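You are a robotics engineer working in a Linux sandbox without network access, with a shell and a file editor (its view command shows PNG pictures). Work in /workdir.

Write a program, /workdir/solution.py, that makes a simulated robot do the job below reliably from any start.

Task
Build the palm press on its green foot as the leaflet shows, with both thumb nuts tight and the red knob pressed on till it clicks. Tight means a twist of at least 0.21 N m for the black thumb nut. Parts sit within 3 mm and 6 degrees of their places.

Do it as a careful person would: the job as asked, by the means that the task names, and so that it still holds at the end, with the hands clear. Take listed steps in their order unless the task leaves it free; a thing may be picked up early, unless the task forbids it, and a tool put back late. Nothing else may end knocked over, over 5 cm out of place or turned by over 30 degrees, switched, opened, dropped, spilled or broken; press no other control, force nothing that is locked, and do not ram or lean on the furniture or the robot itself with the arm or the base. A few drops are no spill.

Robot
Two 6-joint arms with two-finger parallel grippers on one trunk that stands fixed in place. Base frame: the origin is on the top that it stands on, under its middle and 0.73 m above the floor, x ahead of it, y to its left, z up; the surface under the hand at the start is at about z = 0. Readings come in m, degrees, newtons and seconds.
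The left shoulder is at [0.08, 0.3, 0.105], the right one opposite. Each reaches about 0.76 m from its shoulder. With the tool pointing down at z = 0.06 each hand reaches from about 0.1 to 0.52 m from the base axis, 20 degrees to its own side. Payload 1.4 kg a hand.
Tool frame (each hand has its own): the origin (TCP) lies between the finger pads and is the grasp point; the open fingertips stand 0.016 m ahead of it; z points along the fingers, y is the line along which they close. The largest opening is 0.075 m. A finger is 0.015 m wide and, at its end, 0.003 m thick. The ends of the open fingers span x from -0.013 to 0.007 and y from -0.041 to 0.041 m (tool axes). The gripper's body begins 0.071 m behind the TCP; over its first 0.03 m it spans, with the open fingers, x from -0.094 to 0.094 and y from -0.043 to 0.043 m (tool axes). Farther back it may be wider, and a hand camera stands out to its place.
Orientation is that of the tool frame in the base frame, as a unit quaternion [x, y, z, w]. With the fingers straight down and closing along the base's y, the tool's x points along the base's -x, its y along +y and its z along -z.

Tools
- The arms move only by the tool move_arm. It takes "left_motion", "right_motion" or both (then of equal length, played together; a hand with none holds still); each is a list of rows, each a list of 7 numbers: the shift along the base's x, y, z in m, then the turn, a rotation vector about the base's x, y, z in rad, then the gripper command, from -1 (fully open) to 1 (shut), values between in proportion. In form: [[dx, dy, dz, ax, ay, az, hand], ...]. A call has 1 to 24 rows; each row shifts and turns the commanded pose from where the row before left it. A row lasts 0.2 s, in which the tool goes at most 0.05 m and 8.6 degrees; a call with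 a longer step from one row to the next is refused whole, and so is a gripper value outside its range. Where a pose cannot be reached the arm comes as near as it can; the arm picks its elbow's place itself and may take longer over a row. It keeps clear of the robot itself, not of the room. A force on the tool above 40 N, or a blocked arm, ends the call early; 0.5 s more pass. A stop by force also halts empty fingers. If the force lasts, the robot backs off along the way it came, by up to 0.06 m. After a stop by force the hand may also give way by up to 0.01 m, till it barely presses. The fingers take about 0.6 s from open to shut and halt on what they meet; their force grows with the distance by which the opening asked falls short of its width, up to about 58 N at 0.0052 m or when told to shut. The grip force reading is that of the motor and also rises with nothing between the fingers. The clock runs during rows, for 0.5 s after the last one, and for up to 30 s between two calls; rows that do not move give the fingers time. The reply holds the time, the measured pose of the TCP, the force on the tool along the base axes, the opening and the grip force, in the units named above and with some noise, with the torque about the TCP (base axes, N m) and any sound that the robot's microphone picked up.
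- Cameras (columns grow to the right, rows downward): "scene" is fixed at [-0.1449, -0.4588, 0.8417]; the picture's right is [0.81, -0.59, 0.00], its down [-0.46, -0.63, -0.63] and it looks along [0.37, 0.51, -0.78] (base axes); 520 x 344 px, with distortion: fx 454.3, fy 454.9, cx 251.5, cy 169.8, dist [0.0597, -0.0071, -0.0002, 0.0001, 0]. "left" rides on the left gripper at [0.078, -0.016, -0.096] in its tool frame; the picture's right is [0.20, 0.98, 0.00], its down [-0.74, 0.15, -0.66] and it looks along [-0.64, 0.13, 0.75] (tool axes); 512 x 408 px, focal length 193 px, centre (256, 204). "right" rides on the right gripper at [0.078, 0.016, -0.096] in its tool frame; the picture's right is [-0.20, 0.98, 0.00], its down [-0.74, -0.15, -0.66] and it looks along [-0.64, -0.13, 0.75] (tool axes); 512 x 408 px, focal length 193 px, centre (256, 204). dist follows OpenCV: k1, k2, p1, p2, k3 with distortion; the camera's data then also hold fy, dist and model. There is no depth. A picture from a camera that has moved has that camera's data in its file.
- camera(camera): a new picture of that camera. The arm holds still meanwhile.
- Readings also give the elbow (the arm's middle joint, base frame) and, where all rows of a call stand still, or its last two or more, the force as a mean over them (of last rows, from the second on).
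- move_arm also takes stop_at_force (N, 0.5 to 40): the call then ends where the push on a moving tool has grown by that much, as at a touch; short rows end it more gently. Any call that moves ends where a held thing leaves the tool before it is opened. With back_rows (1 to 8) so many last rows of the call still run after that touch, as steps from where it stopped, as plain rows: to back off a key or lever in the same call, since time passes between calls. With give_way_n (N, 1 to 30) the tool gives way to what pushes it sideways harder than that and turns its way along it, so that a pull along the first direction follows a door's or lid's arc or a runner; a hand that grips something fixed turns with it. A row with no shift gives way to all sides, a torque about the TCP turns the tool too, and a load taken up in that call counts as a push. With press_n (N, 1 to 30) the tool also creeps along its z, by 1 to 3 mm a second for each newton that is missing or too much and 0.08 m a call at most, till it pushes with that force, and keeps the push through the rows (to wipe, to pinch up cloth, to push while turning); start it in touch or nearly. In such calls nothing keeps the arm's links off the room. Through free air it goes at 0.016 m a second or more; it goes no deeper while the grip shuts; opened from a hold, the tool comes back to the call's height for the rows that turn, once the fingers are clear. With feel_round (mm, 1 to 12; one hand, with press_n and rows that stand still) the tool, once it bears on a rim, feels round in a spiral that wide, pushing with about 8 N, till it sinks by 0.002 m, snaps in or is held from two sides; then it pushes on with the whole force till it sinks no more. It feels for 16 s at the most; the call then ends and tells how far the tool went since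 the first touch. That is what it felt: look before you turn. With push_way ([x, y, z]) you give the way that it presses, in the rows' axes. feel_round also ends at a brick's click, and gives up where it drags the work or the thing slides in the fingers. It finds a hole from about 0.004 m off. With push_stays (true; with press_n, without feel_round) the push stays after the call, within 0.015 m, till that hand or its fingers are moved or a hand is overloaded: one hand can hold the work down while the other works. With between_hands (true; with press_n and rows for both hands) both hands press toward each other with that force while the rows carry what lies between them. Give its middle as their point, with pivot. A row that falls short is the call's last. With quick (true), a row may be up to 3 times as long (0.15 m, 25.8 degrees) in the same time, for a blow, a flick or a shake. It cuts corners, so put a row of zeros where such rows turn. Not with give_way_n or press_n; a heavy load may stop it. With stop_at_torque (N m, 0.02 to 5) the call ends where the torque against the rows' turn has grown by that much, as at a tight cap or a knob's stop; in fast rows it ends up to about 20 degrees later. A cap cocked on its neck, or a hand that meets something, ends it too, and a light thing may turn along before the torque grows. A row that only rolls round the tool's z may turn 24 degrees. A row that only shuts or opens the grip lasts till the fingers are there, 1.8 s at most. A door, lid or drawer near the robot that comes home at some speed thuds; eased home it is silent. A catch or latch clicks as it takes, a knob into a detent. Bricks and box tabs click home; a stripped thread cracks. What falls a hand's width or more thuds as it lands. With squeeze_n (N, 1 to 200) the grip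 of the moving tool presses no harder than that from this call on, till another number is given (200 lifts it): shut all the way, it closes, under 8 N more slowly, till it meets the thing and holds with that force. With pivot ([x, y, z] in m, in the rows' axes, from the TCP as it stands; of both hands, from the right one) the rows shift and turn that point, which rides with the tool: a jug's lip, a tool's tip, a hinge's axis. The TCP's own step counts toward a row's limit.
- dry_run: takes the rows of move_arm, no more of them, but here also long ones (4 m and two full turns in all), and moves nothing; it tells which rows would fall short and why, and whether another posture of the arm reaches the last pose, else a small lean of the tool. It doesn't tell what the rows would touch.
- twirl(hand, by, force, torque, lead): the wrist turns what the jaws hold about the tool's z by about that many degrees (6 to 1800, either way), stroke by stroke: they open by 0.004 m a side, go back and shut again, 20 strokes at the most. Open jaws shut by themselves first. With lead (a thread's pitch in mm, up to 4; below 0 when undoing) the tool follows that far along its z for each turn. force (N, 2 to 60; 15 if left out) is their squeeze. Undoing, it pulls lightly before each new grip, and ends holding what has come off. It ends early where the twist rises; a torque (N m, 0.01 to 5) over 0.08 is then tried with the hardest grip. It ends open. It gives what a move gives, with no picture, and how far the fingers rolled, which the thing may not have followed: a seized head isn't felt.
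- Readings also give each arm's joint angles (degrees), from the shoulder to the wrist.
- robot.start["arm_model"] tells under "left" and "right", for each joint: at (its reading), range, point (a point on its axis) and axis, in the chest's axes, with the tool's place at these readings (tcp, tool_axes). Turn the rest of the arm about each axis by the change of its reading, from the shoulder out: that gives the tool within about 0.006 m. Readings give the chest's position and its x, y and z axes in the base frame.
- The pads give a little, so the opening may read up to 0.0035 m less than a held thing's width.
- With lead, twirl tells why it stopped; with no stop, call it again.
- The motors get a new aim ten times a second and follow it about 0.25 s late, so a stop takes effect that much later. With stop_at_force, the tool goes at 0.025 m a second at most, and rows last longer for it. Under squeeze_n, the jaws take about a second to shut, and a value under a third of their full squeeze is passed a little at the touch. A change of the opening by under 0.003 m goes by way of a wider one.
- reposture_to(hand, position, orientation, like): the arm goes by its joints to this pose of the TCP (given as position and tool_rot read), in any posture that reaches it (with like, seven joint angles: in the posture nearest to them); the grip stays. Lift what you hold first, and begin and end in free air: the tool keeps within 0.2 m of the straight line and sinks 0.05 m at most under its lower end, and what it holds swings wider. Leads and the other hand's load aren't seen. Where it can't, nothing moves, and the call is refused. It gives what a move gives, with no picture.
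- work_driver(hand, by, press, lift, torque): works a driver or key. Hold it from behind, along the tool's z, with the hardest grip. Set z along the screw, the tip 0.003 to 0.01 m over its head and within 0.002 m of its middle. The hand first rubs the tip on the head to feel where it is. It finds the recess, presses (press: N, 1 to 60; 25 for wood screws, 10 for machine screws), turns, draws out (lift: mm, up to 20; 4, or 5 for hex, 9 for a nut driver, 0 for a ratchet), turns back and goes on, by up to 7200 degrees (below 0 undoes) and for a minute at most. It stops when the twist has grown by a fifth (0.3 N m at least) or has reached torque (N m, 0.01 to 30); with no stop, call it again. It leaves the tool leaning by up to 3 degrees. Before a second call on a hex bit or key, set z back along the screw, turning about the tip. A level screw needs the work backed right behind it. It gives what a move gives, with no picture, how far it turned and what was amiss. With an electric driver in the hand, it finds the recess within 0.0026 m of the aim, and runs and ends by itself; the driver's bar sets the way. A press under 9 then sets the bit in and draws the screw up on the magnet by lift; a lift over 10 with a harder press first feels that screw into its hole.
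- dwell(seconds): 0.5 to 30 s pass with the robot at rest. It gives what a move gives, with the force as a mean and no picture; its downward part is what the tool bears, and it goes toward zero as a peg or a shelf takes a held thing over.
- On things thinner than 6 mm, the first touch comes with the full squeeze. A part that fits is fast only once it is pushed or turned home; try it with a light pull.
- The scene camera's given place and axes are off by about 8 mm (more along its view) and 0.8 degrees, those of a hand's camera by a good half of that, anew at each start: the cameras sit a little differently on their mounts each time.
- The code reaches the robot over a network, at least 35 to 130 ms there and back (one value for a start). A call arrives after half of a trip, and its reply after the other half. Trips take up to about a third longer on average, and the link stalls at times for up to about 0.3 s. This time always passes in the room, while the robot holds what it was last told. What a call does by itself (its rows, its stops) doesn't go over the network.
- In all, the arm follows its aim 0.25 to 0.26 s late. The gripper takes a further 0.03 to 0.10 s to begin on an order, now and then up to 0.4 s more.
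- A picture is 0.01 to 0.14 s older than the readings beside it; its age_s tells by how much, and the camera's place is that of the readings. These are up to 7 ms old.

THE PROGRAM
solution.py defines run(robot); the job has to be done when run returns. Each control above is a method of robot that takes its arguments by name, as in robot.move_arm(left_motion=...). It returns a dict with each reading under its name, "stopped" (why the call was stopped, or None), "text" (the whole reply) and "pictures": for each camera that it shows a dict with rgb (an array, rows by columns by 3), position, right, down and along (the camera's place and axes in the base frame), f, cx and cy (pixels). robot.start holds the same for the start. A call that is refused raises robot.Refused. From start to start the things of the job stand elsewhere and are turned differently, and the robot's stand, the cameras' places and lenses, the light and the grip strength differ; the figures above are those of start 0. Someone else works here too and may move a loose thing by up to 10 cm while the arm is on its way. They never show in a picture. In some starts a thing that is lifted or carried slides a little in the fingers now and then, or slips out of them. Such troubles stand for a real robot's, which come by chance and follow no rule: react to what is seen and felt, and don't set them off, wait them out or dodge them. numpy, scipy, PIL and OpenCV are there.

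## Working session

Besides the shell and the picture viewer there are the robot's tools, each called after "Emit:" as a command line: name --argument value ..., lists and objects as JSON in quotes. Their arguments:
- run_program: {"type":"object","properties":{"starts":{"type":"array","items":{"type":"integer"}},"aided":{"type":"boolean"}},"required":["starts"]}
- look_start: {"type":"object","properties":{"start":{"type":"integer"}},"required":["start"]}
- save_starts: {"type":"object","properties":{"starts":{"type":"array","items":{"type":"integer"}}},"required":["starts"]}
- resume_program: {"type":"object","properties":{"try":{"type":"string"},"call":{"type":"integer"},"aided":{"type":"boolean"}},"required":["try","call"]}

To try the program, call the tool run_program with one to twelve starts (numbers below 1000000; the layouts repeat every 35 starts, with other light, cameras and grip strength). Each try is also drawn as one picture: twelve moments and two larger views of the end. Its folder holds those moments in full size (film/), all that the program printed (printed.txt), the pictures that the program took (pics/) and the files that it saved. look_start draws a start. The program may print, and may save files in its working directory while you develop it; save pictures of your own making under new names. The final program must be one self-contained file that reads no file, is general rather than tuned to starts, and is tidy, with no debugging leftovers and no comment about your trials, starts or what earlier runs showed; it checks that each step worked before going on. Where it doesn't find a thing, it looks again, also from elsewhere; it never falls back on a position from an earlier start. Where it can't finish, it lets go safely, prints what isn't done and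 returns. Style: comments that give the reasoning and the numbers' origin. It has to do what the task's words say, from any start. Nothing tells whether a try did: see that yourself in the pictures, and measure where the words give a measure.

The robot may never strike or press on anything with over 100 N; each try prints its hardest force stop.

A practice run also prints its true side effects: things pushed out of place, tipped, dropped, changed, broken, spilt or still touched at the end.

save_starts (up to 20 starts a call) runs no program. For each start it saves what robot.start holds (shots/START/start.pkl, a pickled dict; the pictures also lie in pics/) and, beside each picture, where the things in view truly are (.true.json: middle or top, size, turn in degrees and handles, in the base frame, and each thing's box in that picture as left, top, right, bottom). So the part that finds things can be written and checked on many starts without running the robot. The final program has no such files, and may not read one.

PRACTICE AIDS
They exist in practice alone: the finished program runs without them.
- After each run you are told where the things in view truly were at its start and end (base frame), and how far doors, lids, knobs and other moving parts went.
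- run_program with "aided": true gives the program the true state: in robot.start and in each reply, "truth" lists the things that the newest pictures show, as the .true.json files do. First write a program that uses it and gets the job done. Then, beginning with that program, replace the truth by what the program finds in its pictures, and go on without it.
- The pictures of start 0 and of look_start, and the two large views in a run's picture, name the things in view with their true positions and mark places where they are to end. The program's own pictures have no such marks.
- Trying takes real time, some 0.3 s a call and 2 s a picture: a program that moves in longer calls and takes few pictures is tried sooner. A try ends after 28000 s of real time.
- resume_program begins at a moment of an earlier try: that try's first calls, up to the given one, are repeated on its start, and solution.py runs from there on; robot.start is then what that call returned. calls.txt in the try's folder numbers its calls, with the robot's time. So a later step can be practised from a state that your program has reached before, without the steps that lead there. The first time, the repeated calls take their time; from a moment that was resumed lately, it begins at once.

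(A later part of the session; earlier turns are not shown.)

```bash
cd /workdir && ls && wc -l src/* && grep -n "colour_share" -r src
```

```text
build.py
c1.py
c2.py
c3.py
c4.py
c5.py
c6.py
cov.py
cov2.py
dev.py
e1.py
e2.py
e3.py
e4.py
e5.py
e6.py
e7.py
e8.py
e9.py
ed.py
f1.py
fr.py
fr2.py
kin.py
lay.py
lay2.py
lay3.py
lib0.py
mont.py
n.sh
off.py
p1.py
pics
runs
shots
sol_dev.py
solution.py
src
src_v1
src_v2
src_v3
src_v4
start0
t1.py
t10.py
t11.py
t12.py
t13.py
t14.py
t15.py
t16.py
t17.py
t18.py
t19.py
t2.py
t20.py
t21.py
t22.py
t23.py
t24.py
t25.py
t26.py
t27.py
t28.py
t29.py
t3.py
t30.py
t31.py
t32.py
t33.py
t4.py
t5.py
t6.py
t7.py
t8.py
t9.py
tmp
tx.py
   101 src/a_geometry.py
   243 src/b_shapes.py
   215 src/c_arm.py
   308 src/d_vision.py
   188 src/e_calibration.py
   188 src/f_search.py
   207 src/g_motion.py
   220 src/h_grasp.py
   441 src/i_job.py
  2111 total
src/d_vision.py:217:def colour_share(thing, views):
src/d_vision.py:249:    return spun(moved.frame, back), met * ramp(colour_share(moved, views), 0.05, 0.25)
```

```bash
cd /workdir && cat src/a_geometry.py src/b_shapes.py
```

```text
"""Build the palm press: die, two sleeves, bridge, two thumb nuts, spring, ram, knob.

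The fits are about half a millimetre wide, while the arms are soft, sticky and read
several degrees wrong. So each arm first calibrates itself by looking at the foot, the
parts are found in those same pictures, and every part is measured again by the hand's
camera before it is gripped and before it is put in.

Units are m, rad, N and s. A pose is a 4 x 4 matrix. "The room" is the base frame, pinned
to the foot where that was first seen.
"""
import collections
import contextlib
import functools
import itertools

import cv2
import numpy as np
from scipy.ndimage import maximum_filter1d, median_filter, minimum_filter1d
from scipy.spatial.transform import Rotation

MM = 1e-3
DEG = np.pi / 180
UP = np.array([0.0, 0.0, 1.0])


class Failed(Exception):
    """A step did not work out; the text says what was seen or felt."""


class Hopeless(Exception):
    """Trying again would not help."""


# ---------------------------------------------------------------- geometry

def turn(vector):
    """The rotation matrix of a rotation vector."""
    return cv2.Rodrigues(np.array(vector, float))[0]


def turn_of(matrix):
    """The rotation vector of a rotation matrix or a pose."""
    return Rotation.from_matrix(matrix[:3, :3]).as_rotvec()


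def pose(place=(0, 0, 0), axes=None):
    result = np.eye(4)
    result[:3, 3] = place
    if axes is not None:
        result[:3, :3] = axes
    return result


def inverse(frame):
    return pose(-frame[:3, 3] @ frame[:3, :3], frame[:3, :3].T)


def carry(frame, points):
    """Points given in a frame, as seen from outside it."""
    return np.asarray(points) @ frame[:3, :3].T + frame[:3, 3]


def step(six):
    """The pose of a shift and a rotation vector."""
    return pose(six[:3], turn(six[3:]))


def step_between(first, second):
    """The six numbers for which first @ step(six) is second."""
    change = inverse(first) @ second
    return np.r_[change[:3, 3], turn_of(change)]


def step_outside(frame):
    """The matrix that restates a small step of a frame as a step outside it."""
    axes = frame[:3, :3]
    return np.block([[axes, np.cross(frame[:3, 3], axes.T).T], [0 * axes, axes]])


def raised(frame, height):
    return pose(height * UP) @ frame


def spun(frame, angle):
    return frame @ pose(axes=turn(angle * UP))


def blend(first, second, share):
    return first @ step(share * step_between(first, second))


def norm(vector):
    return np.linalg.norm(vector, axis=-1)


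def hand_axes(heading, tilt, lean=0.0):
    """Fingers down, swung forward by tilt toward the heading, and sideways by lean."""
    return (turn(heading * UP) @ turn([lean, 0, 0]) @ turn([0, -tilt, 0])
            @ np.diag([-1.0, 1.0, -1.0]))


# ---------------------------------------------------------------- shapes

def line_points(start, end, count):
    """Points along a line, each with the line's direction."""
    start, end = np.array(start, float), np.array(end, float)
    shares = np.arange(1, count + 1)[:, None] / (count + 1)
    return np.c_[start + shares * (end - start),
                 np.tile((end - start) / norm(end - start), (count, 1))]


def circle_points(x, y, z, radius):
    """Points round a level circle, about 2.5 mm apart, each with its tangent."""
    angle = np.linspace(0, 2 * np.pi, 3 + int(radius / 0.43 / MM), endpoint=False)
    cos, sin = np.cos(angle), np.sin(angle)
    return np.c_[x + radius * cos, y + radius * sin, z + 0 * cos, -sin, cos, 0 * cos]


def slab(starts, ways, low, high):
    """Where rays enter and leave the space between two values of one coordinate."""
    one, other = (low - starts) / ways, (high - starts) / ways
    return np.minimum(one, other), np.maximum(one, other)


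def outside_distance(*beyond):
    """Signed distance from a solid, given how far points lie beyond each pair of faces."""
    beyond = np.array(beyond)
    return np.sqrt(np.square(np.maximum(beyond, 0)).sum(0)) + np.minimum(beyond.max(0), 0)


SKIN = 0.15 * MM  # solids shrink by this in sight tests, so as not to hide their own edges


class Round:
    """An upright cylinder, given in mm, with a bore that shows as a circle on its top."""

    def __init__(self, radius, low, high, bore=0, x=0, y=0):
        self.radius, self.low, self.high, self.bore, self.x, self.y = (
            MM * np.array([radius, low, high, bore, x, y]))

    def edges(self, eye):
        x, y, radius = self.x, self.y, self.radius
        found = [circle_points(x, y, z, radius) for z in (self.low, self.high)]
        if self.bore:
            found.append(circle_points(x, y, self.high, self.bore))
        facing = np.arctan2(eye[1] - y, eye[0] - x)
        aside = np.arccos(radius / max(np.hypot(eye[0] - x, eye[1] - y), radius))
        count = max(2, int((self.high - self.low) / (3.5 * MM)))
        for angle in (facing - aside, facing + aside):
            at = x + radius * np.cos(angle), y + radius * np.sin(angle)
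            found.append(line_points((*at, self.low), (*at, self.high), count))
        return np.vstack(found)

    def hides(self, points, eye):
        ways = eye - points + 1e-12
        enter, leave = slab(points[:, 2], ways[:, 2], self.low + SKIN, self.high - SKIN)
        off, ways = points[:, :2] - (self.x, self.y), ways[:, :2]
        a, b = (ways * ways).sum(1), (off * ways).sum(1)
        c = (off * off).sum(1) - (self.radius - SKIN) ** 2
        root = np.sqrt(np.maximum(b * b - a * c, 0))
        enter, leave = np.maximum(enter, (-b - root) / a), np.minimum(leave, (root - b) / a)
        return np.minimum(leave, 1) > np.maximum(enter, 0)

    def beside(self, x, y):
        return [np.hypot(x - self.x, y - self.y) - self.radius]


class Coil(Round):
    """A spring, seen as the middle line of its wire: six turns, with half a turn flat at each end."""

    def edges(self, _eye):
        turns = np.linspace(0, 6, 150)
        heights = np.interp(turns, (0.5, 5.5), (self.low + 0.8 * MM, self.high - 0.8 * MM))
        around = (self.radius + self.bore) / 2 * np.exp(2j * np.pi * turns)
        points = np.c_[around.real, around.imag, heights]
        tangents = np.gradient(points, axis=0)
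        return np.c_[points, tangents / norm(tangents)[:, None]]

    def hides(self, points, _eye):
        return np.zeros(len(points), bool)


class Block:
    """An upright box about the z axis, given in mm by its half sizes and two heights."""

    def __init__(self, half_x, half_y, low, high):
        self.half_x, self.half_y, self.low, self.high = MM * np.array([half_x, half_y, low, high])

    def edges(self, _eye):
        corners = np.array([(1, 1), (-1, 1), (-1, -1), (1, -1)]) * (self.half_x, self.half_y)
        found = []
        for one, other in zip(corners, np.roll(corners, 1, 0)):
            count = int(norm(one - other) / (4 * MM))
            found += [line_points((*one, z), (*other, z), count) for z in (self.low, self.high)]
            found.append(line_points((*one, self.low), (*one, self.high), 3))
        return np.vstack(found)

    def hides(self, points, eye):
        enter, leave = slab(points, eye - points + 1e-12,
                            np.array([-self.half_x, -self.half_y, self.low]) + SKIN,
                            np.array([self.half_x, self.half_y, self.high]) - SKIN)
        return np.minimum(leave.min(1), 1) > np.maximum(enter.max(1), 0)

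    def beside(self, x, y):
        return [abs(x) - self.half_x, abs(y) - self.half_y]


# The kit's dimensions, measured photogrammetrically. Each origin is the middle of the
# underside. Foot and bridge are long along their x.
SHAPES = {
    "foot": [Block(84.9, 44.9, 0.6, 17.9), Round(13.2, 17.8, 17.9)]
    + [Round(3.7, 17.9, 108.3, x=x) for x in (-50, 50)]
    + [Round(3.9, 108.3, 122.4, x=x) for x in (-50, 50)]
    + [Round(5.1, 17.9, 22.1, x=x, y=y) for x in (-74.1, 74.1) for y in (-33, 33)],
    "die": [Round(12.6, 0.4, 20.2, bore=10.3)],
    "sleeve": [Round(11, 0.4, 75, bore=4.5)],
    "bridge": [Block(67.9, 18, 0.4, 16), Round(8.8, 16, 24.2, bore=6.6)]
    + [Round(4.2, 15.9, 16, x=x) for x in (-50, 50)],
    "nut": [Round(14.7, 5.3, 14.8, bore=3.9), Round(8, 0.4, 5.3)],
    "spring": [Coil(11.7, 0, 30, bore=10.3)],
    "ram": [Round(5.8, 0.4, 82.2), Round(14, 82.2, 89.6), Round(4.9, 89.6, 100.4)],
    "knob": [Round(11.2, 0.4, 16.3), Round(20.8, 16.3, 25.2), Round(0.2, 31.6, 32)],  # and its crown
    "press": [Block(68, 20, 0, 124)],  # the room that the built press takes
    # The camera mast and the arms' turrets, as wide as dry_run keeps a hand away from them.
    "robot": [Round(55, 0, 65), Round(25, 65, 900)]
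    + [Round(radius, 0, high, x=60, y=y) for radius, high in ((78, 100), (56, 165))
       for y in (-300, 300)],
}
# Each part's colour, the tilts about its x axis at which it can come to rest, and for each
# of them the height in mm of what then shows from above.
LOOKS = {"bridge": ("green", {0: 16}), "die": ("brass", {0: 20, 90: 13, 180: 20}),
         "knob": ("red", {0: 23, 59.5: 18, 180: 16}), "nut": ("black", {0: 15, 90: 15, 180: 10}),
         "sleeve": ("steel", {0: 75, 90: 11}), "ram": ("steel", {0: 89, 84.3: 10}),
         "spring": ("steel", {0: 29, 90: 12})}


class Thing:
    """A piece of the kit and where it is believed to be (None while that is unknown)."""

    def __init__(self, kind, frame=None):
        self.kind, self.frame, self.solids = kind, frame, SHAPES[kind]
        self.hull = np.vstack([solid.edges(UP)[:, :3] for solid in self.solids])
        self.height, self.reach = self.hull[:, 2].max(), norm(self.hull).max()
        self.wire = isinstance(self.solids[0], Coil)
        # A part that is there has a third or more of its edges met, the thin and shiny spring
        # and ram a fifth; clutter stays under these shares.
        self.least_met = 0.15 if kind in ("spring", "ram") else 0.22
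        self.fitted = False
        self.hints = []  # poses to check first while it is missing

    @property
    def place(self):
        return self.frame[:3, 3]

    @property
    def upright(self):
        return self.frame[2, 2] > np.cos(15 * DEG)

    @property
    def looks_round(self):
        return self.kind not in ("bridge", "foot") and abs(self.frame[2, 2]) > np.cos(15 * DEG)

    @property
    def middle(self):
        return carry(self.frame, self.height / 2 * UP)

    @property
    def top(self):
        return carry(self.frame, self.hull)[:, 2].max()

    def resting(self, place, axes):
        """The pose with these axes in which it rests with its middle above a place."""
        turned = (self.hull - self.height / 2 * UP) @ axes.T
        return pose(place - turned[:, 2].min() * UP, axes) @ pose(-self.height / 2 * UP)

    def pieces(self):
        return [carry(self.frame, solid.edges(UP)[:, :3]) for solid in self.solids]

    def edges(self, eye):
        """Points on the edges and outlines as seen from the eye, and their tangents."""
        eye = carry(inverse(self.frame), eye)
        found = np.vstack([solid.edges(eye) for solid in self.solids])
        return carry(self.frame, found[:, :3]), found[:, 3:] @ self.frame[:3, :3].T

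    def hides(self, points, eye):
        back = inverse(self.frame)
        points, eye = carry(back, points), carry(back, eye)
        return np.any([solid.hides(points, eye) for solid in self.solids], axis=0)

    def distance(self, points):
        """The hands come from above, so all that lies under an upright solid counts as in it."""
        x, y, z = carry(inverse(self.frame), points).T
        under = np.inf if self.upright else 0
        return np.min([outside_distance(*solid.beside(x, y),
                                        np.maximum(z - solid.high, solid.low - under - z))
                       for solid in self.solids], axis=0)


WIDEST = 0.075
PAD = MM * np.array([-2, 0, 6])  # the middle of the pads' ends, in the tool frame
# A finger is a blade. Its sections in mm, measured with the other hand's camera:
# tool z, least and greatest tool x, and thickness outward from the pad.
FINGER_SECTIONS = MM * np.array([(15.7, -6.3, 5.4, 3.0), (-12, -30, 6, 7.6), (-30, -46, 6, 15.2),
                                 (-44, -66, 6, 21), (-52, -92, 6, 24), (-71, -92, 6, 25)])
# Straight stretches of a finger's outline in its own camera: (x, from the pad, z) in mm.
FINGER_OUTLINE = [((5.39, 0, 15.63), (5.39, 3.04, 15.63), 1),
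                  ((5.39, 3.04, 15.63), (5.94, 7.62, -12.02), 10),
                  ((5.94, 7.62, -12.02), (6.03, 23.74, -50.69), 16),
                  ((-6.28, 0, 15.62), (-45.47, 1.78, -30.0), 14)]


def hand_pieces(opening):
    """Fingers, slide plate and motor as convex pieces, 2 x 2 x 2 corners in the tool frame."""
    pieces = []
    for side in (-1, 1):
        rings = [[[(x, side * (opening / 2 + y), z) for x in (least, most)] for y in (0, thick)]
                 for z, least, most, thick in FINGER_SECTIONS]
        pieces += [np.array(pair) for pair in zip(rings, rings[1:])]
    return pieces + [box_corners((-94, 6), (-43, 43), (-88, -71)),
                     box_corners((-73, -15), (-29, 29), (-195, -88))]


def box_corners(xs, ys, zs):
    return MM * np.array(list(itertools.product(xs, ys, zs)), float).reshape(2, 2, 2, 3)


@functools.lru_cache(maxsize=32)
def hand_surface(opening):
    """Points on the whole hand with its camera, too close for a stud to pass between them."""
    rails = box_corners((-94, 6), (-43, 43), (-71, -58))
    camera = box_corners((70, 102), (-38, 38), (-127, -90))
    bracket = box_corners((-15, 70), (-22, 22), (-122, -105))
    found = []
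    for corners in hand_pieces(opening) + [rails, camera, bracket]:
        for axis in range(3):
            first, second = np.moveaxis(corners, axis, 0)
            count = int(norm(second - first).max() / (8 * MM)) + 2
            corners = np.linspace(first, second, count, axis=axis)
        outer = np.ones(corners.shape[:3], bool)
        outer[1:-1, 1:-1, 1:-1] = False
        found.append(corners[outer])
    return np.unique(np.vstack(found).round(4), axis=0)
```

```bash
cd /workdir && cat src/c_arm.py
```

```text
# ---------------------------------------------------------------- the arms

# Link lengths as robot.start["arm_model"] gives them. Joints here: yaw, shoulder, elbow,
# wrist pitch, wrist swing and roll, signed alike for both arms. The limits keep some
# degrees from the stops.
UPPER_ARM, FOREARM, WRIST = 0.264, np.array([0.245, 0, 0.06]), 0.074
SHOULDER_AHEAD, WRIST_TO_TCP = 0.02, np.array([0.044, 0, 0.1662])
LOWEST = DEG * np.array([-145, -85, 5, -85, -85, -110])
HIGHEST = DEG * np.array([145, 115, 172, 85, 85, 110])
FINGERS_DOWN = hand_axes(0, 0)

# A joint is a spring (N m per rad) toward its aim and sticks till that is some tenths of a
# degree away. These values were fitted to the readings after small steps.
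STIFFNESS = np.array([80, 80, 80, 10, 10, 10])
FRICTION = DEG * np.array([0.39, 0.45, 0.82, 0.68, 0.73, 0.6])
FRICTION_PER_LOAD = DEG * np.array([0, 0.09, 0, 0, 0, 0])

# What lies between the readings and the truth, as 5 rows of 6: joint zero errors, the
# camera's error on its mount, the error of the arm's base, flex (rad per N m) and play.
# Typical values and spreads are from calibrating this type of arm on the foot.
USUAL_ERRORS = np.array([np.zeros(6), np.zeros(6), [0, 0, 0, 0, -1.2 * DEG, 0],
                         DEG * np.array([0, 0.045, 0.06, 0.27, 0.4, 0.15]),
                         DEG * np.array([0.18, 0.05, 0.03, 0.02, 0.05, 0.05])])
ERROR_SPREADS = np.array([DEG * np.array([3, 0.6, 0.6, 2, 2, 4]),
                          [6 * MM] * 3 + [0.4 * DEG] * 3,
                          [25 * MM, 25 * MM, 5 * MM, 0.3 * DEG, 0.5 * DEG, 0.3 * DEG],
                          DEG * np.array([0.001, 0.015, 0.03, 0.07, 0.1, 0.1]),
                          DEG * np.array([0.03, 0.02, 0.02, 0.02, 0.02, 0.02])])


def chain(base, joints):
    """The tool's pose, and a point on each joint's axis with that axis."""
    links = [([0, 0, 0], 2, 0), ([SHOULDER_AHEAD, 0, 0], 1, 0), (UPPER_ARM * UP, 1, np.pi / 2),
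             (FOREARM, 1, np.pi / 2), (-WRIST * UP, 0, 0), ([0, 0, 0], 2, 0)]
    place, axes, points, ways = base, np.eye(3), [], []
    for (link, axis, straight), angle in zip(links, joints):
        place = place + axes @ link
        points.append(place)
        ways.append(axes[:, axis])
        axes = axes @ turn(np.eye(3)[axis] * (angle - straight))
    axes = axes @ FINGERS_DOWN
    return pose(place + axes @ WRIST_TO_TCP, axes), np.array(points), np.array(ways)


def jacobian(base, joints):
    """Shift of the TCP and turn of the tool for each joint's turn."""
    tool, points, ways = chain(base, joints)
    return np.c_[np.cross(ways, tool[:3, 3] - points), ways].T


def unchain(base, tool):
    """The elbow-up joint angles for a pose; one too far away gets a straight elbow."""
    wrist = carry(tool, -WRIST_TO_TCP) - base
    yaw = np.arctan2(wrist[1], wrist[0])
    rest = turn(-yaw * UP) @ tool[:3, :3] @ FINGERS_DOWN
    pitch = np.arctan2(rest[0, 2], rest[2, 2])
    out = np.hypot(*wrist[:2]) - SHOULDER_AHEAD + WRIST * np.sin(pitch)
    up = wrist[2] + WRIST * np.cos(pitch)
    fore = norm(FOREARM)
    cos = (out ** 2 + up ** 2 - UPPER_ARM ** 2 - fore ** 2) / (2 * UPPER_ARM * fore)
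    bend = np.arccos(np.clip(cos, -1, 1))
    shoulder = np.arctan2(out, up) - np.arctan2(fore * np.sin(bend),
                                                UPPER_ARM + fore * np.cos(bend))
    elbow = bend + np.arctan2(FOREARM[2], FOREARM[0])
    return np.array([yaw, shoulder, elbow, pitch + np.pi - shoulder - elbow,
                     -np.arcsin(np.clip(rest[1, 2], -1, 1)), np.arctan2(rest[1, 0], rest[1, 1])])


def spare_angle(joints):
    """How far the joints are from their limits; the elbow is kept from going straight."""
    return min((joints - LOWEST).min(), (HIGHEST - joints).min(), joints[2] - 28 * DEG)


def weight_torques(base, joints):
    """The arm's own weight on each joint; the masses are rough, the fitted flex scales them."""
    tool, points, ways = chain(base, joints)
    masses = np.array([0, 1.5, 1.0, 0.47, 0.4, 0.7])
    middles = np.vstack([(points[:4] + points[1:5]) / 2,
                         points[4] + np.array([[0, 0, 0.02], [0.008, 0, 0.08]]) @ tool[:3, :3].T])
    moments = np.array([masses[i:] @ (middles[i:] - points[i]) for i in range(6)])
    return 9.81 * (ways[:, 1] * moments[:, 0] - ways[:, 0] * moments[:, 1])


class Arm:
    """One arm: its readings, its calibration and the aim that its motors were last given."""

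    def __init__(self, robot, name):
        self.robot, self.name = robot, name
        self.side = 1 if name == "left" else -1
        self.base = np.array([0.06, 0.3 * self.side, 0.105])
        self.errors = USUAL_ERRORS.copy()
        self.take_reading(robot.start)
        self.aim = self.target = self.joints  # what the motors are told, and what is meant
        self.trims = np.zeros((2, 6))  # learnt additions to the lead, for turning either way
        self.grip = -1.0
        self.heard = ""
        self.barred = []  # joint angles at which a try has failed
        self.grasp = self.in_hand = None  # how a part was taken, and its pose in the tool frame
        self.given_mount = inverse(chain(self.base, self.joints)[0]) @ camera_pose(
            robot.start["pictures"][name])

    def take_reading(self, reply):
        """Joint angles come in steps of 0.1 degree; the TCP's reading (0.1 mm) sharpens them."""
        self.reply = reply
        yaw, shoulder, _, elbow, pitch, swing, roll = reply[self.name + "_joint angles"]
        joints = DEG * np.array([-self.side * yaw, shoulder, elbow, pitch,
                                 self.side * (swing - 90), self.side * roll])
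        miss = reply[self.name + "_position"] - chain(self.base, joints)[0][:3, 3]
        slopes = jacobian(self.base, joints)[:3]
        trust = (0.12 * MM / (0.04 * DEG)) ** 2
        self.joints = joints + slopes.T @ np.linalg.solve(slopes @ slopes.T + trust * np.eye(3),
                                                          miss)
        self.opening = reply[self.name + "_gripper_width"]

    def mirrored(self, joints):
        return joints * (self.side, 1, 1, 1, self.side, self.side)

    def posture(self):
        """All that the true pose depends on: joints, their load, and the side of their play."""
        return (self.joints, weight_torques(self.base, self.joints),
                np.tanh((self.aim - self.joints) / (0.23 * DEG)))

    def stand(self, errors):
        return pose(self.base) @ step(errors[2]) @ pose(-self.base)

    def tool_at(self, posture, errors):
        joints, load, side = posture
        true_joints = joints + errors[0] + errors[3] * load - errors[4] * side
        return self.stand(errors) @ chain(self.base, true_joints)[0]

    def mount(self, errors):
        return self.given_mount @ step(errors[1])

    @property
    def tool(self):
        """Where the tool truly is in the room."""
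        return self.tool_at(self.posture(), self.errors)

    def tool_for(self, joints):
        """Where the tool truly is at these joint readings."""
        return self.tool_at((joints, weight_torques(self.base, joints), 0), self.errors)

    @property
    def goal(self):
        """The pose that the tool is meant to have."""
        return self.tool_for(self.target)

    def lead(self, joints, sides):
        """How far beyond the joints the aim has to lie to turn them these ways (1, 0 or -1)."""
        friction = FRICTION + FRICTION_PER_LOAD * abs(weight_torques(self.base, joints))
        return sides * friction + (self.trims * [1 + sides, 1 - sides]).mean(0)

    def joints_for(self, tool):
        """The joint readings at which the tool truly has this pose."""
        joints = unchain(self.base, inverse(self.stand(self.errors)) @ tool)
        return joints - self.errors[0] - self.errors[3] * weight_torques(self.base, joints)

    def motion(self, aims):
        """The argument of move_arm or dry_run that gives the motors one aim per row."""
        tools = [chain(self.base, aim)[0] for aim in [self.aim, *aims]]
        return {self.name + "_motion": [
            np.r_[after[:3, 3] - before[:3, 3], turn_of(after @ inverse(before)),
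                  self.grip].tolist() for before, after in zip(tools, tools[1:])]}

    def can_follow(self, path):
        """Whether the robot's guard against meeting itself lets the arm take this path."""
        thinned = path[::-(len(path) // 24 + 1)][::-1]
        return "fall short" not in self.robot.dry_run(**self.motion(thinned))["text"]

    def send(self, aims, **options):
        """Play the aims. Whatever ends a call early also sets the aim to where the arm is."""
        aims = np.clip(aims, LOWEST - 2 * DEG, HIGHEST + 2 * DEG)
        for first in range(0, len(aims), 24):
            batch = aims[first:first + 24]
            self.take_reading(self.robot.move_arm(**self.motion(batch), **options))
            self.aim = batch[-1]
            self.heard += self.reply.get("heard") or ""
            if self.reply["stopped"] or "out of reach" in self.reply["text"]:
                self.aim = self.target = self.joints
                raise Failed(f"{self.name} arm: {self.reply['stopped'] or 'out of reach'}")

    def rows_through(self, corners):
        """Aims from corner to corner in joint space, within a row's 50 mm and 8.6 degrees."""
        aims = [self.aim]
        for corner in corners:
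            start, change = aims[-1], corner - aims[-1]
            speeds = np.array([jacobian(self.base, start + share * change) @ change
                               for share in np.linspace(0, 1, 5)])
            need = max(norm(speeds[:, :3]).max() / 0.046, norm(speeds[:, 3:]).max() / (8 * DEG))
            count = int(need) + 1
            aims += [start + change * (i + 1) / count for i in range(count)]
        return aims[1:]

    def restate_aim(self, joints):
        """Rows are relative; this absolute move makes the motors' aim known."""
        tool = chain(self.base, joints)[0]
        with contextlib.suppress(self.robot.Refused):  # close to the robot's body it declines
            self.take_reading(self.robot.reposture_to(
                hand=self.name, position=tool[:3, 3].tolist(),
                orientation=Rotation.from_matrix(tool[:3, :3]).as_quat().tolist(),
                like=self.reply[self.name + "_joint angles"]))
            self.aim = self.target = joints

    @property
    def held(self):
        return self.grasp and self.grasp.part

    def grips(self, width):
        """Whether the shut fingers stand at a width, less what the pads give."""
        return abs(self.opening + 1.5 * MM - width) < 3 * MM

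    def look(self):
        return View(self, self.robot.camera(camera=self.name)["pictures"][self.name])
```

```bash
cd /workdir && cat src/d_vision.py
```

```text
# ---------------------------------------------------------------- pictures

def camera_pose(picture):
    axes = np.column_stack([picture["right"], picture["down"], picture["along"]])
    return pose(picture["position"], Rotation.from_matrix(axes).as_matrix())


def sample(image, pixels, smoothing=cv2.INTER_LINEAR):
    """An image's values at a 2-d array of pixel positions; zero outside it."""
    return cv2.remap(image, pixels.astype(np.float32), None, smoothing)


def ramp(values, zero_at, one_at):
    return np.clip((values - zero_at) / (one_at - zero_at), 0, 1)


class View:
    """A picture from a hand's camera, with the camera's pose in the room."""

    def __init__(self, arm, picture):
        self.arm, self.posture, self.opening = arm, arm.posture(), arm.opening
        self.rgb = np.asarray(picture["rgb"])
        self.focus = picture["f"]
        self.centre = np.array([picture["cx"], picture["cy"]]) - 0.5  # counts pixel middles
        self.foot_fit = None
        self.follow_calibration()

    def follow_calibration(self):
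        """Take the pose from the arm's calibration and blank out the hand itself."""
        mount = self.arm.mount(self.arm.errors)
        self.frame = self.arm.tool_at(self.posture, self.arm.errors) @ mount
        hand = self.outline_mask(hand_pieces(self.opening), mount)
        self.clear = 1 - cv2.dilate(hand, np.ones((7, 7), np.uint8))
        self.clear[:3] = self.clear[-3:] = self.clear[:, :3] = self.clear[:, -3:] = 0

    @property
    def eye(self):
        return self.frame[:3, 3]

    def project(self, points, camera=None):
        """Pixel positions; what lies behind the camera lands far outside the picture."""
        seen = carry(inverse(self.frame if camera is None else camera), points)
        depth = seen[..., 2:]
        pixels = self.centre + self.focus * seen[..., :2] / np.maximum(depth, 0.01)
        return np.where(depth > 0.01, pixels, -1e4)

    def shows(self, points):
        columns, rows = np.clip(np.rint(self.project(points)).astype(int), 0,
                                np.array(self.clear.shape[::-1]) - 1).T
        return self.clear[rows, columns] > 0

    def outline_mask(self, pieces, camera=None):
        """The pixels covered by some convex pieces, each given by its points."""
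        mask = np.zeros(self.rgb.shape[:2], np.uint8)
        for points in pieces:
            pixels = self.project(points.reshape(-1, 3), camera)
            pixels = pixels[pixels[:, 0] > -1e4]
            if len(pixels):
                cv2.fillConvexPoly(mask, cv2.convexHull(np.rint(pixels).astype(np.int32)), 1)
        return mask

    def smooth(self, blur=0.6):
        return cv2.GaussianBlur(self.rgb.astype(np.float32), (0, 0), blur)

    def tones(self):
        """Brightness, redness and blueness against the bench top, as logarithms.

        Ratios to the bench cancel the camera's colour cast; the last two also ignore shadows.
        """
        red, green, blue = cv2.split(np.log((self.smooth(0.8) + 4) / (self.arm.bench_colour + 4)))
        return green, red - green, blue - green

    def colour(self, name):
        """How much each pixel has the named colour, from 0 to 1."""
        return COLOURS[name](*self.tones()).astype(np.float32)


# Each ramp runs from a tone that the bench or a shadow may have to one that the part has.
COLOURS = {
    "green": lambda light, red, blue: ramp(red, -0.2, -0.36),
    "brass": lambda light, red, blue: ramp(blue, -0.4, -0.8),
    "red": lambda light, red, blue: ramp(red, 0.45, 0.8),
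    "black": lambda light, red, blue: (ramp(light, -0.3, -0.6) * ramp(blue, -0.05, 0.05)
                                       * ramp(abs(red), 0.3, 0.15)),
    "steel": lambda light, red, blue: (ramp(light, -0.8, -0.5) * ramp(blue, 0.01, 0.06)
                                       * ramp(abs(red), 0.3, 0.15)),
    "wood": lambda light, red, blue: ramp(red, 0.05, 0.12) * ramp(blue, -0.05, -0.12),
    "paper": lambda light, red, blue: ramp(light, -0.5, -0.2) * ramp(blue, 0.05, 0.11),
}


def normals_of(view, camera, points, tangents):
    """Pixel positions of edge points and the unit normals of their edges in the picture."""
    pixels = view.project(points, camera)
    along = view.project(points + 0.1 * MM * tangents, camera) - pixels
    return pixels, along[..., ::-1] * (1, -1) / (norm(along)[..., None] + 1e-12)


def find_edges(image, pixels, normals, reach, wire):
    """Offset along each normal to the clearest colour step, or thin line, and its size."""
    offsets = np.arange(-reach - 2.5, reach + 2.51, 0.5)
    across = pixels[:, None] + offsets[:, None] * normals[:, None]
    along = normals[:, None, ::-1] * (1, -1)
    profile = np.atleast_3d(sum(sample(image, across + k * along, cv2.INTER_CUBIC)
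                                for k in (-1, 0, 1)) / 3)
    if wire:
        steps = norm(profile[:, 4:-4] - (profile[:, 8:] + profile[:, :-8]) / 2)
    else:
        steps = norm(profile[:, 5:-3] - profile[:, 3:-5])
    before, here, after, offsets = steps[:, :-2], steps[:, 1:-1], steps[:, 2:], offsets[5:-5]
    peaks = here * ((here >= before) & (here > after))
    best = np.argmax(peaks * np.exp(-(offsets / reach) ** 2), axis=1)
    at = np.arange(len(pixels)), best
    bend = np.minimum(before[at] - 2 * here[at] + after[at], -1e-6)
    return offsets[best] + np.clip(0.25 * (before[at] - after[at]) / bend, -0.5, 0.5), peaks[at]


def unhidden_edges(view, thing, others=()):
    """The thing's edge points and tangents that no piece of the kit hides in this view."""
    points, tangents = thing.edges(view.eye)
    seen = ~np.any([other.hides(points, view.eye) for other in (thing, *others)], axis=0)
    return points[seen], tangents[seen]


def visible_edges(view, thing, others=()):
    """Those of them that also lie in the picture, and not behind the hand."""
    points, tangents = unhidden_edges(view, thing, others)
    shown = view.shows(points)
    return points[shown], tangents[shown]


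def edge_equations(view, image, camera, points, tangents, reach, wire=False):
    """Normal equations for the camera step that lays the points onto the picture's edges.

    Also returns each point's weight: near 1 on a clear edge that is already met, else near 0.
    """
    if len(points) == 0:
        return np.zeros((6, 6)), np.zeros(6), np.zeros(0)
    pixels, normals = normals_of(view, camera, points, tangents)
    offsets, sizes = find_edges(image, pixels, normals, reach, wire)
    # Grain makes steps of up to about 3 grey levels.
    support = sizes ** 2 / (sizes ** 2 + 6 ** 2) / (1 + (offsets / (0.3 * reach)) ** 2) ** 2
    # Edges under 2.5 pixels apart blur into one another.
    apart = pixels[:, None] - pixels
    ahead = abs(np.einsum("ijk,ik->ij", apart, normals))
    beside = abs(np.einsum("ijk,ik->ij", apart, normals[:, ::-1] * (1, -1)))
    crowded = ((ahead > 0.6) & (ahead < 2.5) & (beside < 1.5)).any(1)
    # Neighbouring points err together, so each counts as good to 0.3 of the reach only.
    weights = support * np.where(crowded, 0.1, 1) / (0.3 * reach) ** 2
    seen = carry(inverse(camera), points)
    slopes = np.c_[normals, -(normals * seen[:, :2]).sum(1) / seen[:, 2]]
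    slopes *= view.focus / seen[:, 2:]
    slopes = np.c_[-slopes, np.cross(slopes, seen)]
    return slopes.T @ (slopes * weights[:, None]), slopes.T @ (weights * offsets), support


def fit_camera(view, image, edges, start, spreads, reaches):
    """Move a camera from its start pose, held there by the spreads, till the edges match.

    Returns the pose, the information that the picture alone gives, and the points' weights.
    """
    camera, hold = start, np.diag(1 / np.square(spreads))
    for reach in reaches:
        information, pull, support = edge_equations(view, image, camera, *edges, reach)
        camera = camera @ step(np.linalg.solve(information + hold,
                                               pull + hold @ step_between(camera, start)))
    return camera, information, support


def refine(thing, views, spreads, others, about):
    """Move a thing till its edges match; the spreads hold it back, about a frame in the room."""
    start, images = thing.frame, [view.smooth() for view in views]
    hold = step_outside(inverse(about) @ start)
    hold = hold.T @ np.diag(1 / np.square(spreads)) @ hold
    for reach in (3, 2, 2, 2):
        total, pulls = hold.copy(), hold @ step_between(thing.frame, start)
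        for view, image in zip(views, images):
            information, pull, _ = edge_equations(view, image, view.frame,
                                                  *visible_edges(view, thing, others), reach, thing.wire)
            # A step of the thing acts like the opposite step of the camera.
            like = -step_outside(inverse(view.frame) @ thing.frame)
            total, pulls = total + like.T @ information @ like, pulls + like.T @ pull
        thing.frame = thing.frame @ step(np.linalg.solve(total, pulls))


def edge_field(rgb, wire):
    """Each pixel's edge direction as a doubled angle, scaled by how it stands out nearby."""
    slopes = np.atleast_3d(cv2.GaussianBlur(rgb.astype(np.float32), (0, 0), 0.8))
    if wire:  # a thin line shows in the slope of the slope
        slopes = np.dstack(np.gradient(slopes, axis=(0, 1)))
    down, right = np.gradient(slopes, axis=(0, 1))
    strength = (down ** 2 + right ** 2).sum(2)
    # Grain leaves slopes of about 1.5 grey levels a pixel.
    usual = (strength + cv2.GaussianBlur(strength, (0, 0), 2.5)) + 1.5 ** 2
    return np.dstack([(right ** 2 - down ** 2).sum(2), 2 * (right * down).sum(2)]) / usual[..., None]


def edge_scores(thing, views, frames, others):
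    """For each of some nearby poses, the share of a thing's edges that the views bear out."""
    moves = np.array(frames) @ inverse(thing.frame)
    axes, shifts = moves[:, :3, :3].transpose(0, 2, 1), moves[:, None, :3, 3]
    scores, count = np.zeros(len(moves)), 10  # so that a handful of points can't score high
    for view in views:
        points, tangents = unhidden_edges(view, thing, others)
        if view.shows(points).any():
            pixels, normals = normals_of(view, view.frame, points @ axes + shifts, tangents @ axes)
            left, top = corner = np.maximum(pixels.min((0, 1)) - 8, 0).astype(int)
            right, bottom = (pixels.max((0, 1)) + 8).astype(int)
            crop = np.s_[top:bottom, left:right]
            field = np.dstack([edge_field(view.rgb[crop], thing.wire), view.clear[crop]])
            (cos, sin, shown), (x, y) = sample(field, pixels - corner).T, normals.T
            scores += (shown * (cos * (x * x - y * y) + sin * 2 * x * y)).sum(0)
            count += shown.sum(0)
    return scores / count


def colour_share(thing, views):
    """How much of a thing's outline is filled with its own colour."""
    masks = [view.outline_mask(thing.pieces()) * view.clear for view in views]
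    filled = sum((mask * view.colour(LOOKS[thing.kind][0])).sum() for mask, view in zip(masks, views))
    return filled / (np.sum(masks) + 1)


def spread_out(frame, about, *choices):
    """A pose moved in all the ways that lists of shifts and turns about a frame combine to."""
    sixes = np.array(list(itertools.product(*choices)), float)
    moves = np.tile(np.eye(4), (len(sixes), 1, 1))
    moves[:, :3, 3], moves[:, :3, :3] = sixes[:, :3], Rotation.from_rotvec(sixes[:, 3:]).as_matrix()
    return about @ moves @ inverse(about) @ frame


def locate(thing, views, frames, spreads, others=(), about=None):
    """The best of some poses for a thing, refined, and the share of its edges that are met.

    A pose some millimetres from the expected one has to be better by a sixth to win. Edges
    count only together with the right colour, as an empty seat has much the same ones.
    """
    moved = Thing(thing.kind, thing.frame)
    ends = np.c_[thing.hull[::20], np.ones(len(thing.hull[::20]))].T
    off = np.square((frames - thing.frame) @ ends).sum(1).mean(1)
    liking, best = 6 + np.exp(-off / (4 * MM) ** 2), -np.inf
    for angle in DEG * np.arange(0, 360, 45 if thing.wire else 360):  # where the wire begins
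        scores = liking * edge_scores(thing, views, spun(frames, angle), others)
        if scores.max() > best:
            best, moved.frame = scores.max(), spun(frames[scores.argmax()], angle)
    refine(moved, views, spreads, others, pose(moved.middle) if about is None else about)
    back = thing.wire * np.arctan2(*(inverse(moved.frame) @ thing.frame)[1::-1, 0])
    met = edge_scores(moved, views, [moved.frame], others)[0]
    return spun(moved.frame, back), met * ramp(colour_share(moved, views), 0.05, 0.25)


def both_ways(most, pitch):
    count = int(most / pitch)
    return pitch * np.arange(-count, count + 1)


def locate_resting(thing, views, within, others=()):
    """Locate a thing that keeps its height and tilt; it may have shifted and turned a little."""
    shifts = both_ways(within, 1.3 * MM)
    turns = [0] if thing.looks_round else both_ways(within, 2 * MM) / thing.reach
    frames = spread_out(thing.frame, pose(thing.middle), shifts, shifts, [0], [0], [0], turns)
    return locate(thing, views, frames, [3 * MM, 3 * MM, 0.3 * MM, 0.1 * DEG, 0.1 * DEG, 10 * DEG],
                  others)


def locate_held(part, view, tool, others):
    """Locate a part in the fingers. They centre it along y, but it may slide down, and the
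    bridge's weight may also swing it.
    """
    pads = tool @ pose(PAD)
    level = pads @ pose(axes=turn([0, np.arctan2(-tool[2, 0], -tool[2, 2]), 0]))
    swings = both_ways((15 if part.kind == "bridge" else 2.5) * DEG, 2 * MM / part.reach)
    frames = spread_out(part.frame, level, both_ways(4 * MM, 1.2 * MM), [0],
                        MM * np.arange(-3, 34, 1.5), [0], swings, [0])
    spreads = [1.5 * MM, 0.3 * MM, 1.5 * MM, 0.3 * DEG, 1.5 * DEG, 0.3 * DEG]
    return locate(part, [view], frames, spreads, others, pads)


def best_shift(evidence, mask, reach):
    """The shift in pixels that lays a mask over the most evidence, which is signed."""
    padded = np.pad(evidence.astype(np.float32), reach)
    scores = cv2.matchTemplate(padded, mask.astype(np.float32), cv2.TM_CCORR)
    return np.array(cv2.minMaxLoc(scores)[3]) - reach


class Plan:
    """A top-down grid over the bench; rows run along x, columns along y."""

    def __init__(self, least, most, cell):
        self.least, self.cell = np.array(least), cell
        self.places = np.stack(np.meshgrid(*(np.arange(a, b, cell) for a, b in zip(least, most)),
                                           indexing="ij"), -1)

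    def pixels(self, view, height):
        return view.project(np.dstack([self.places, np.full(self.places.shape[:2], height)]))

    def offsets(self, reach):
        """The x and y of the cells of a square kernel."""
        count = int(np.ceil(reach / self.cell))
        return self.cell * np.mgrid[-count:count + 1, -count:count + 1]


def mean_under(image, kernel):
    kernel = kernel.astype(np.float32)
    return cv2.filter2D(image.astype(np.float32), -1, kernel / kernel.sum(),
                        borderType=cv2.BORDER_CONSTANT)
```

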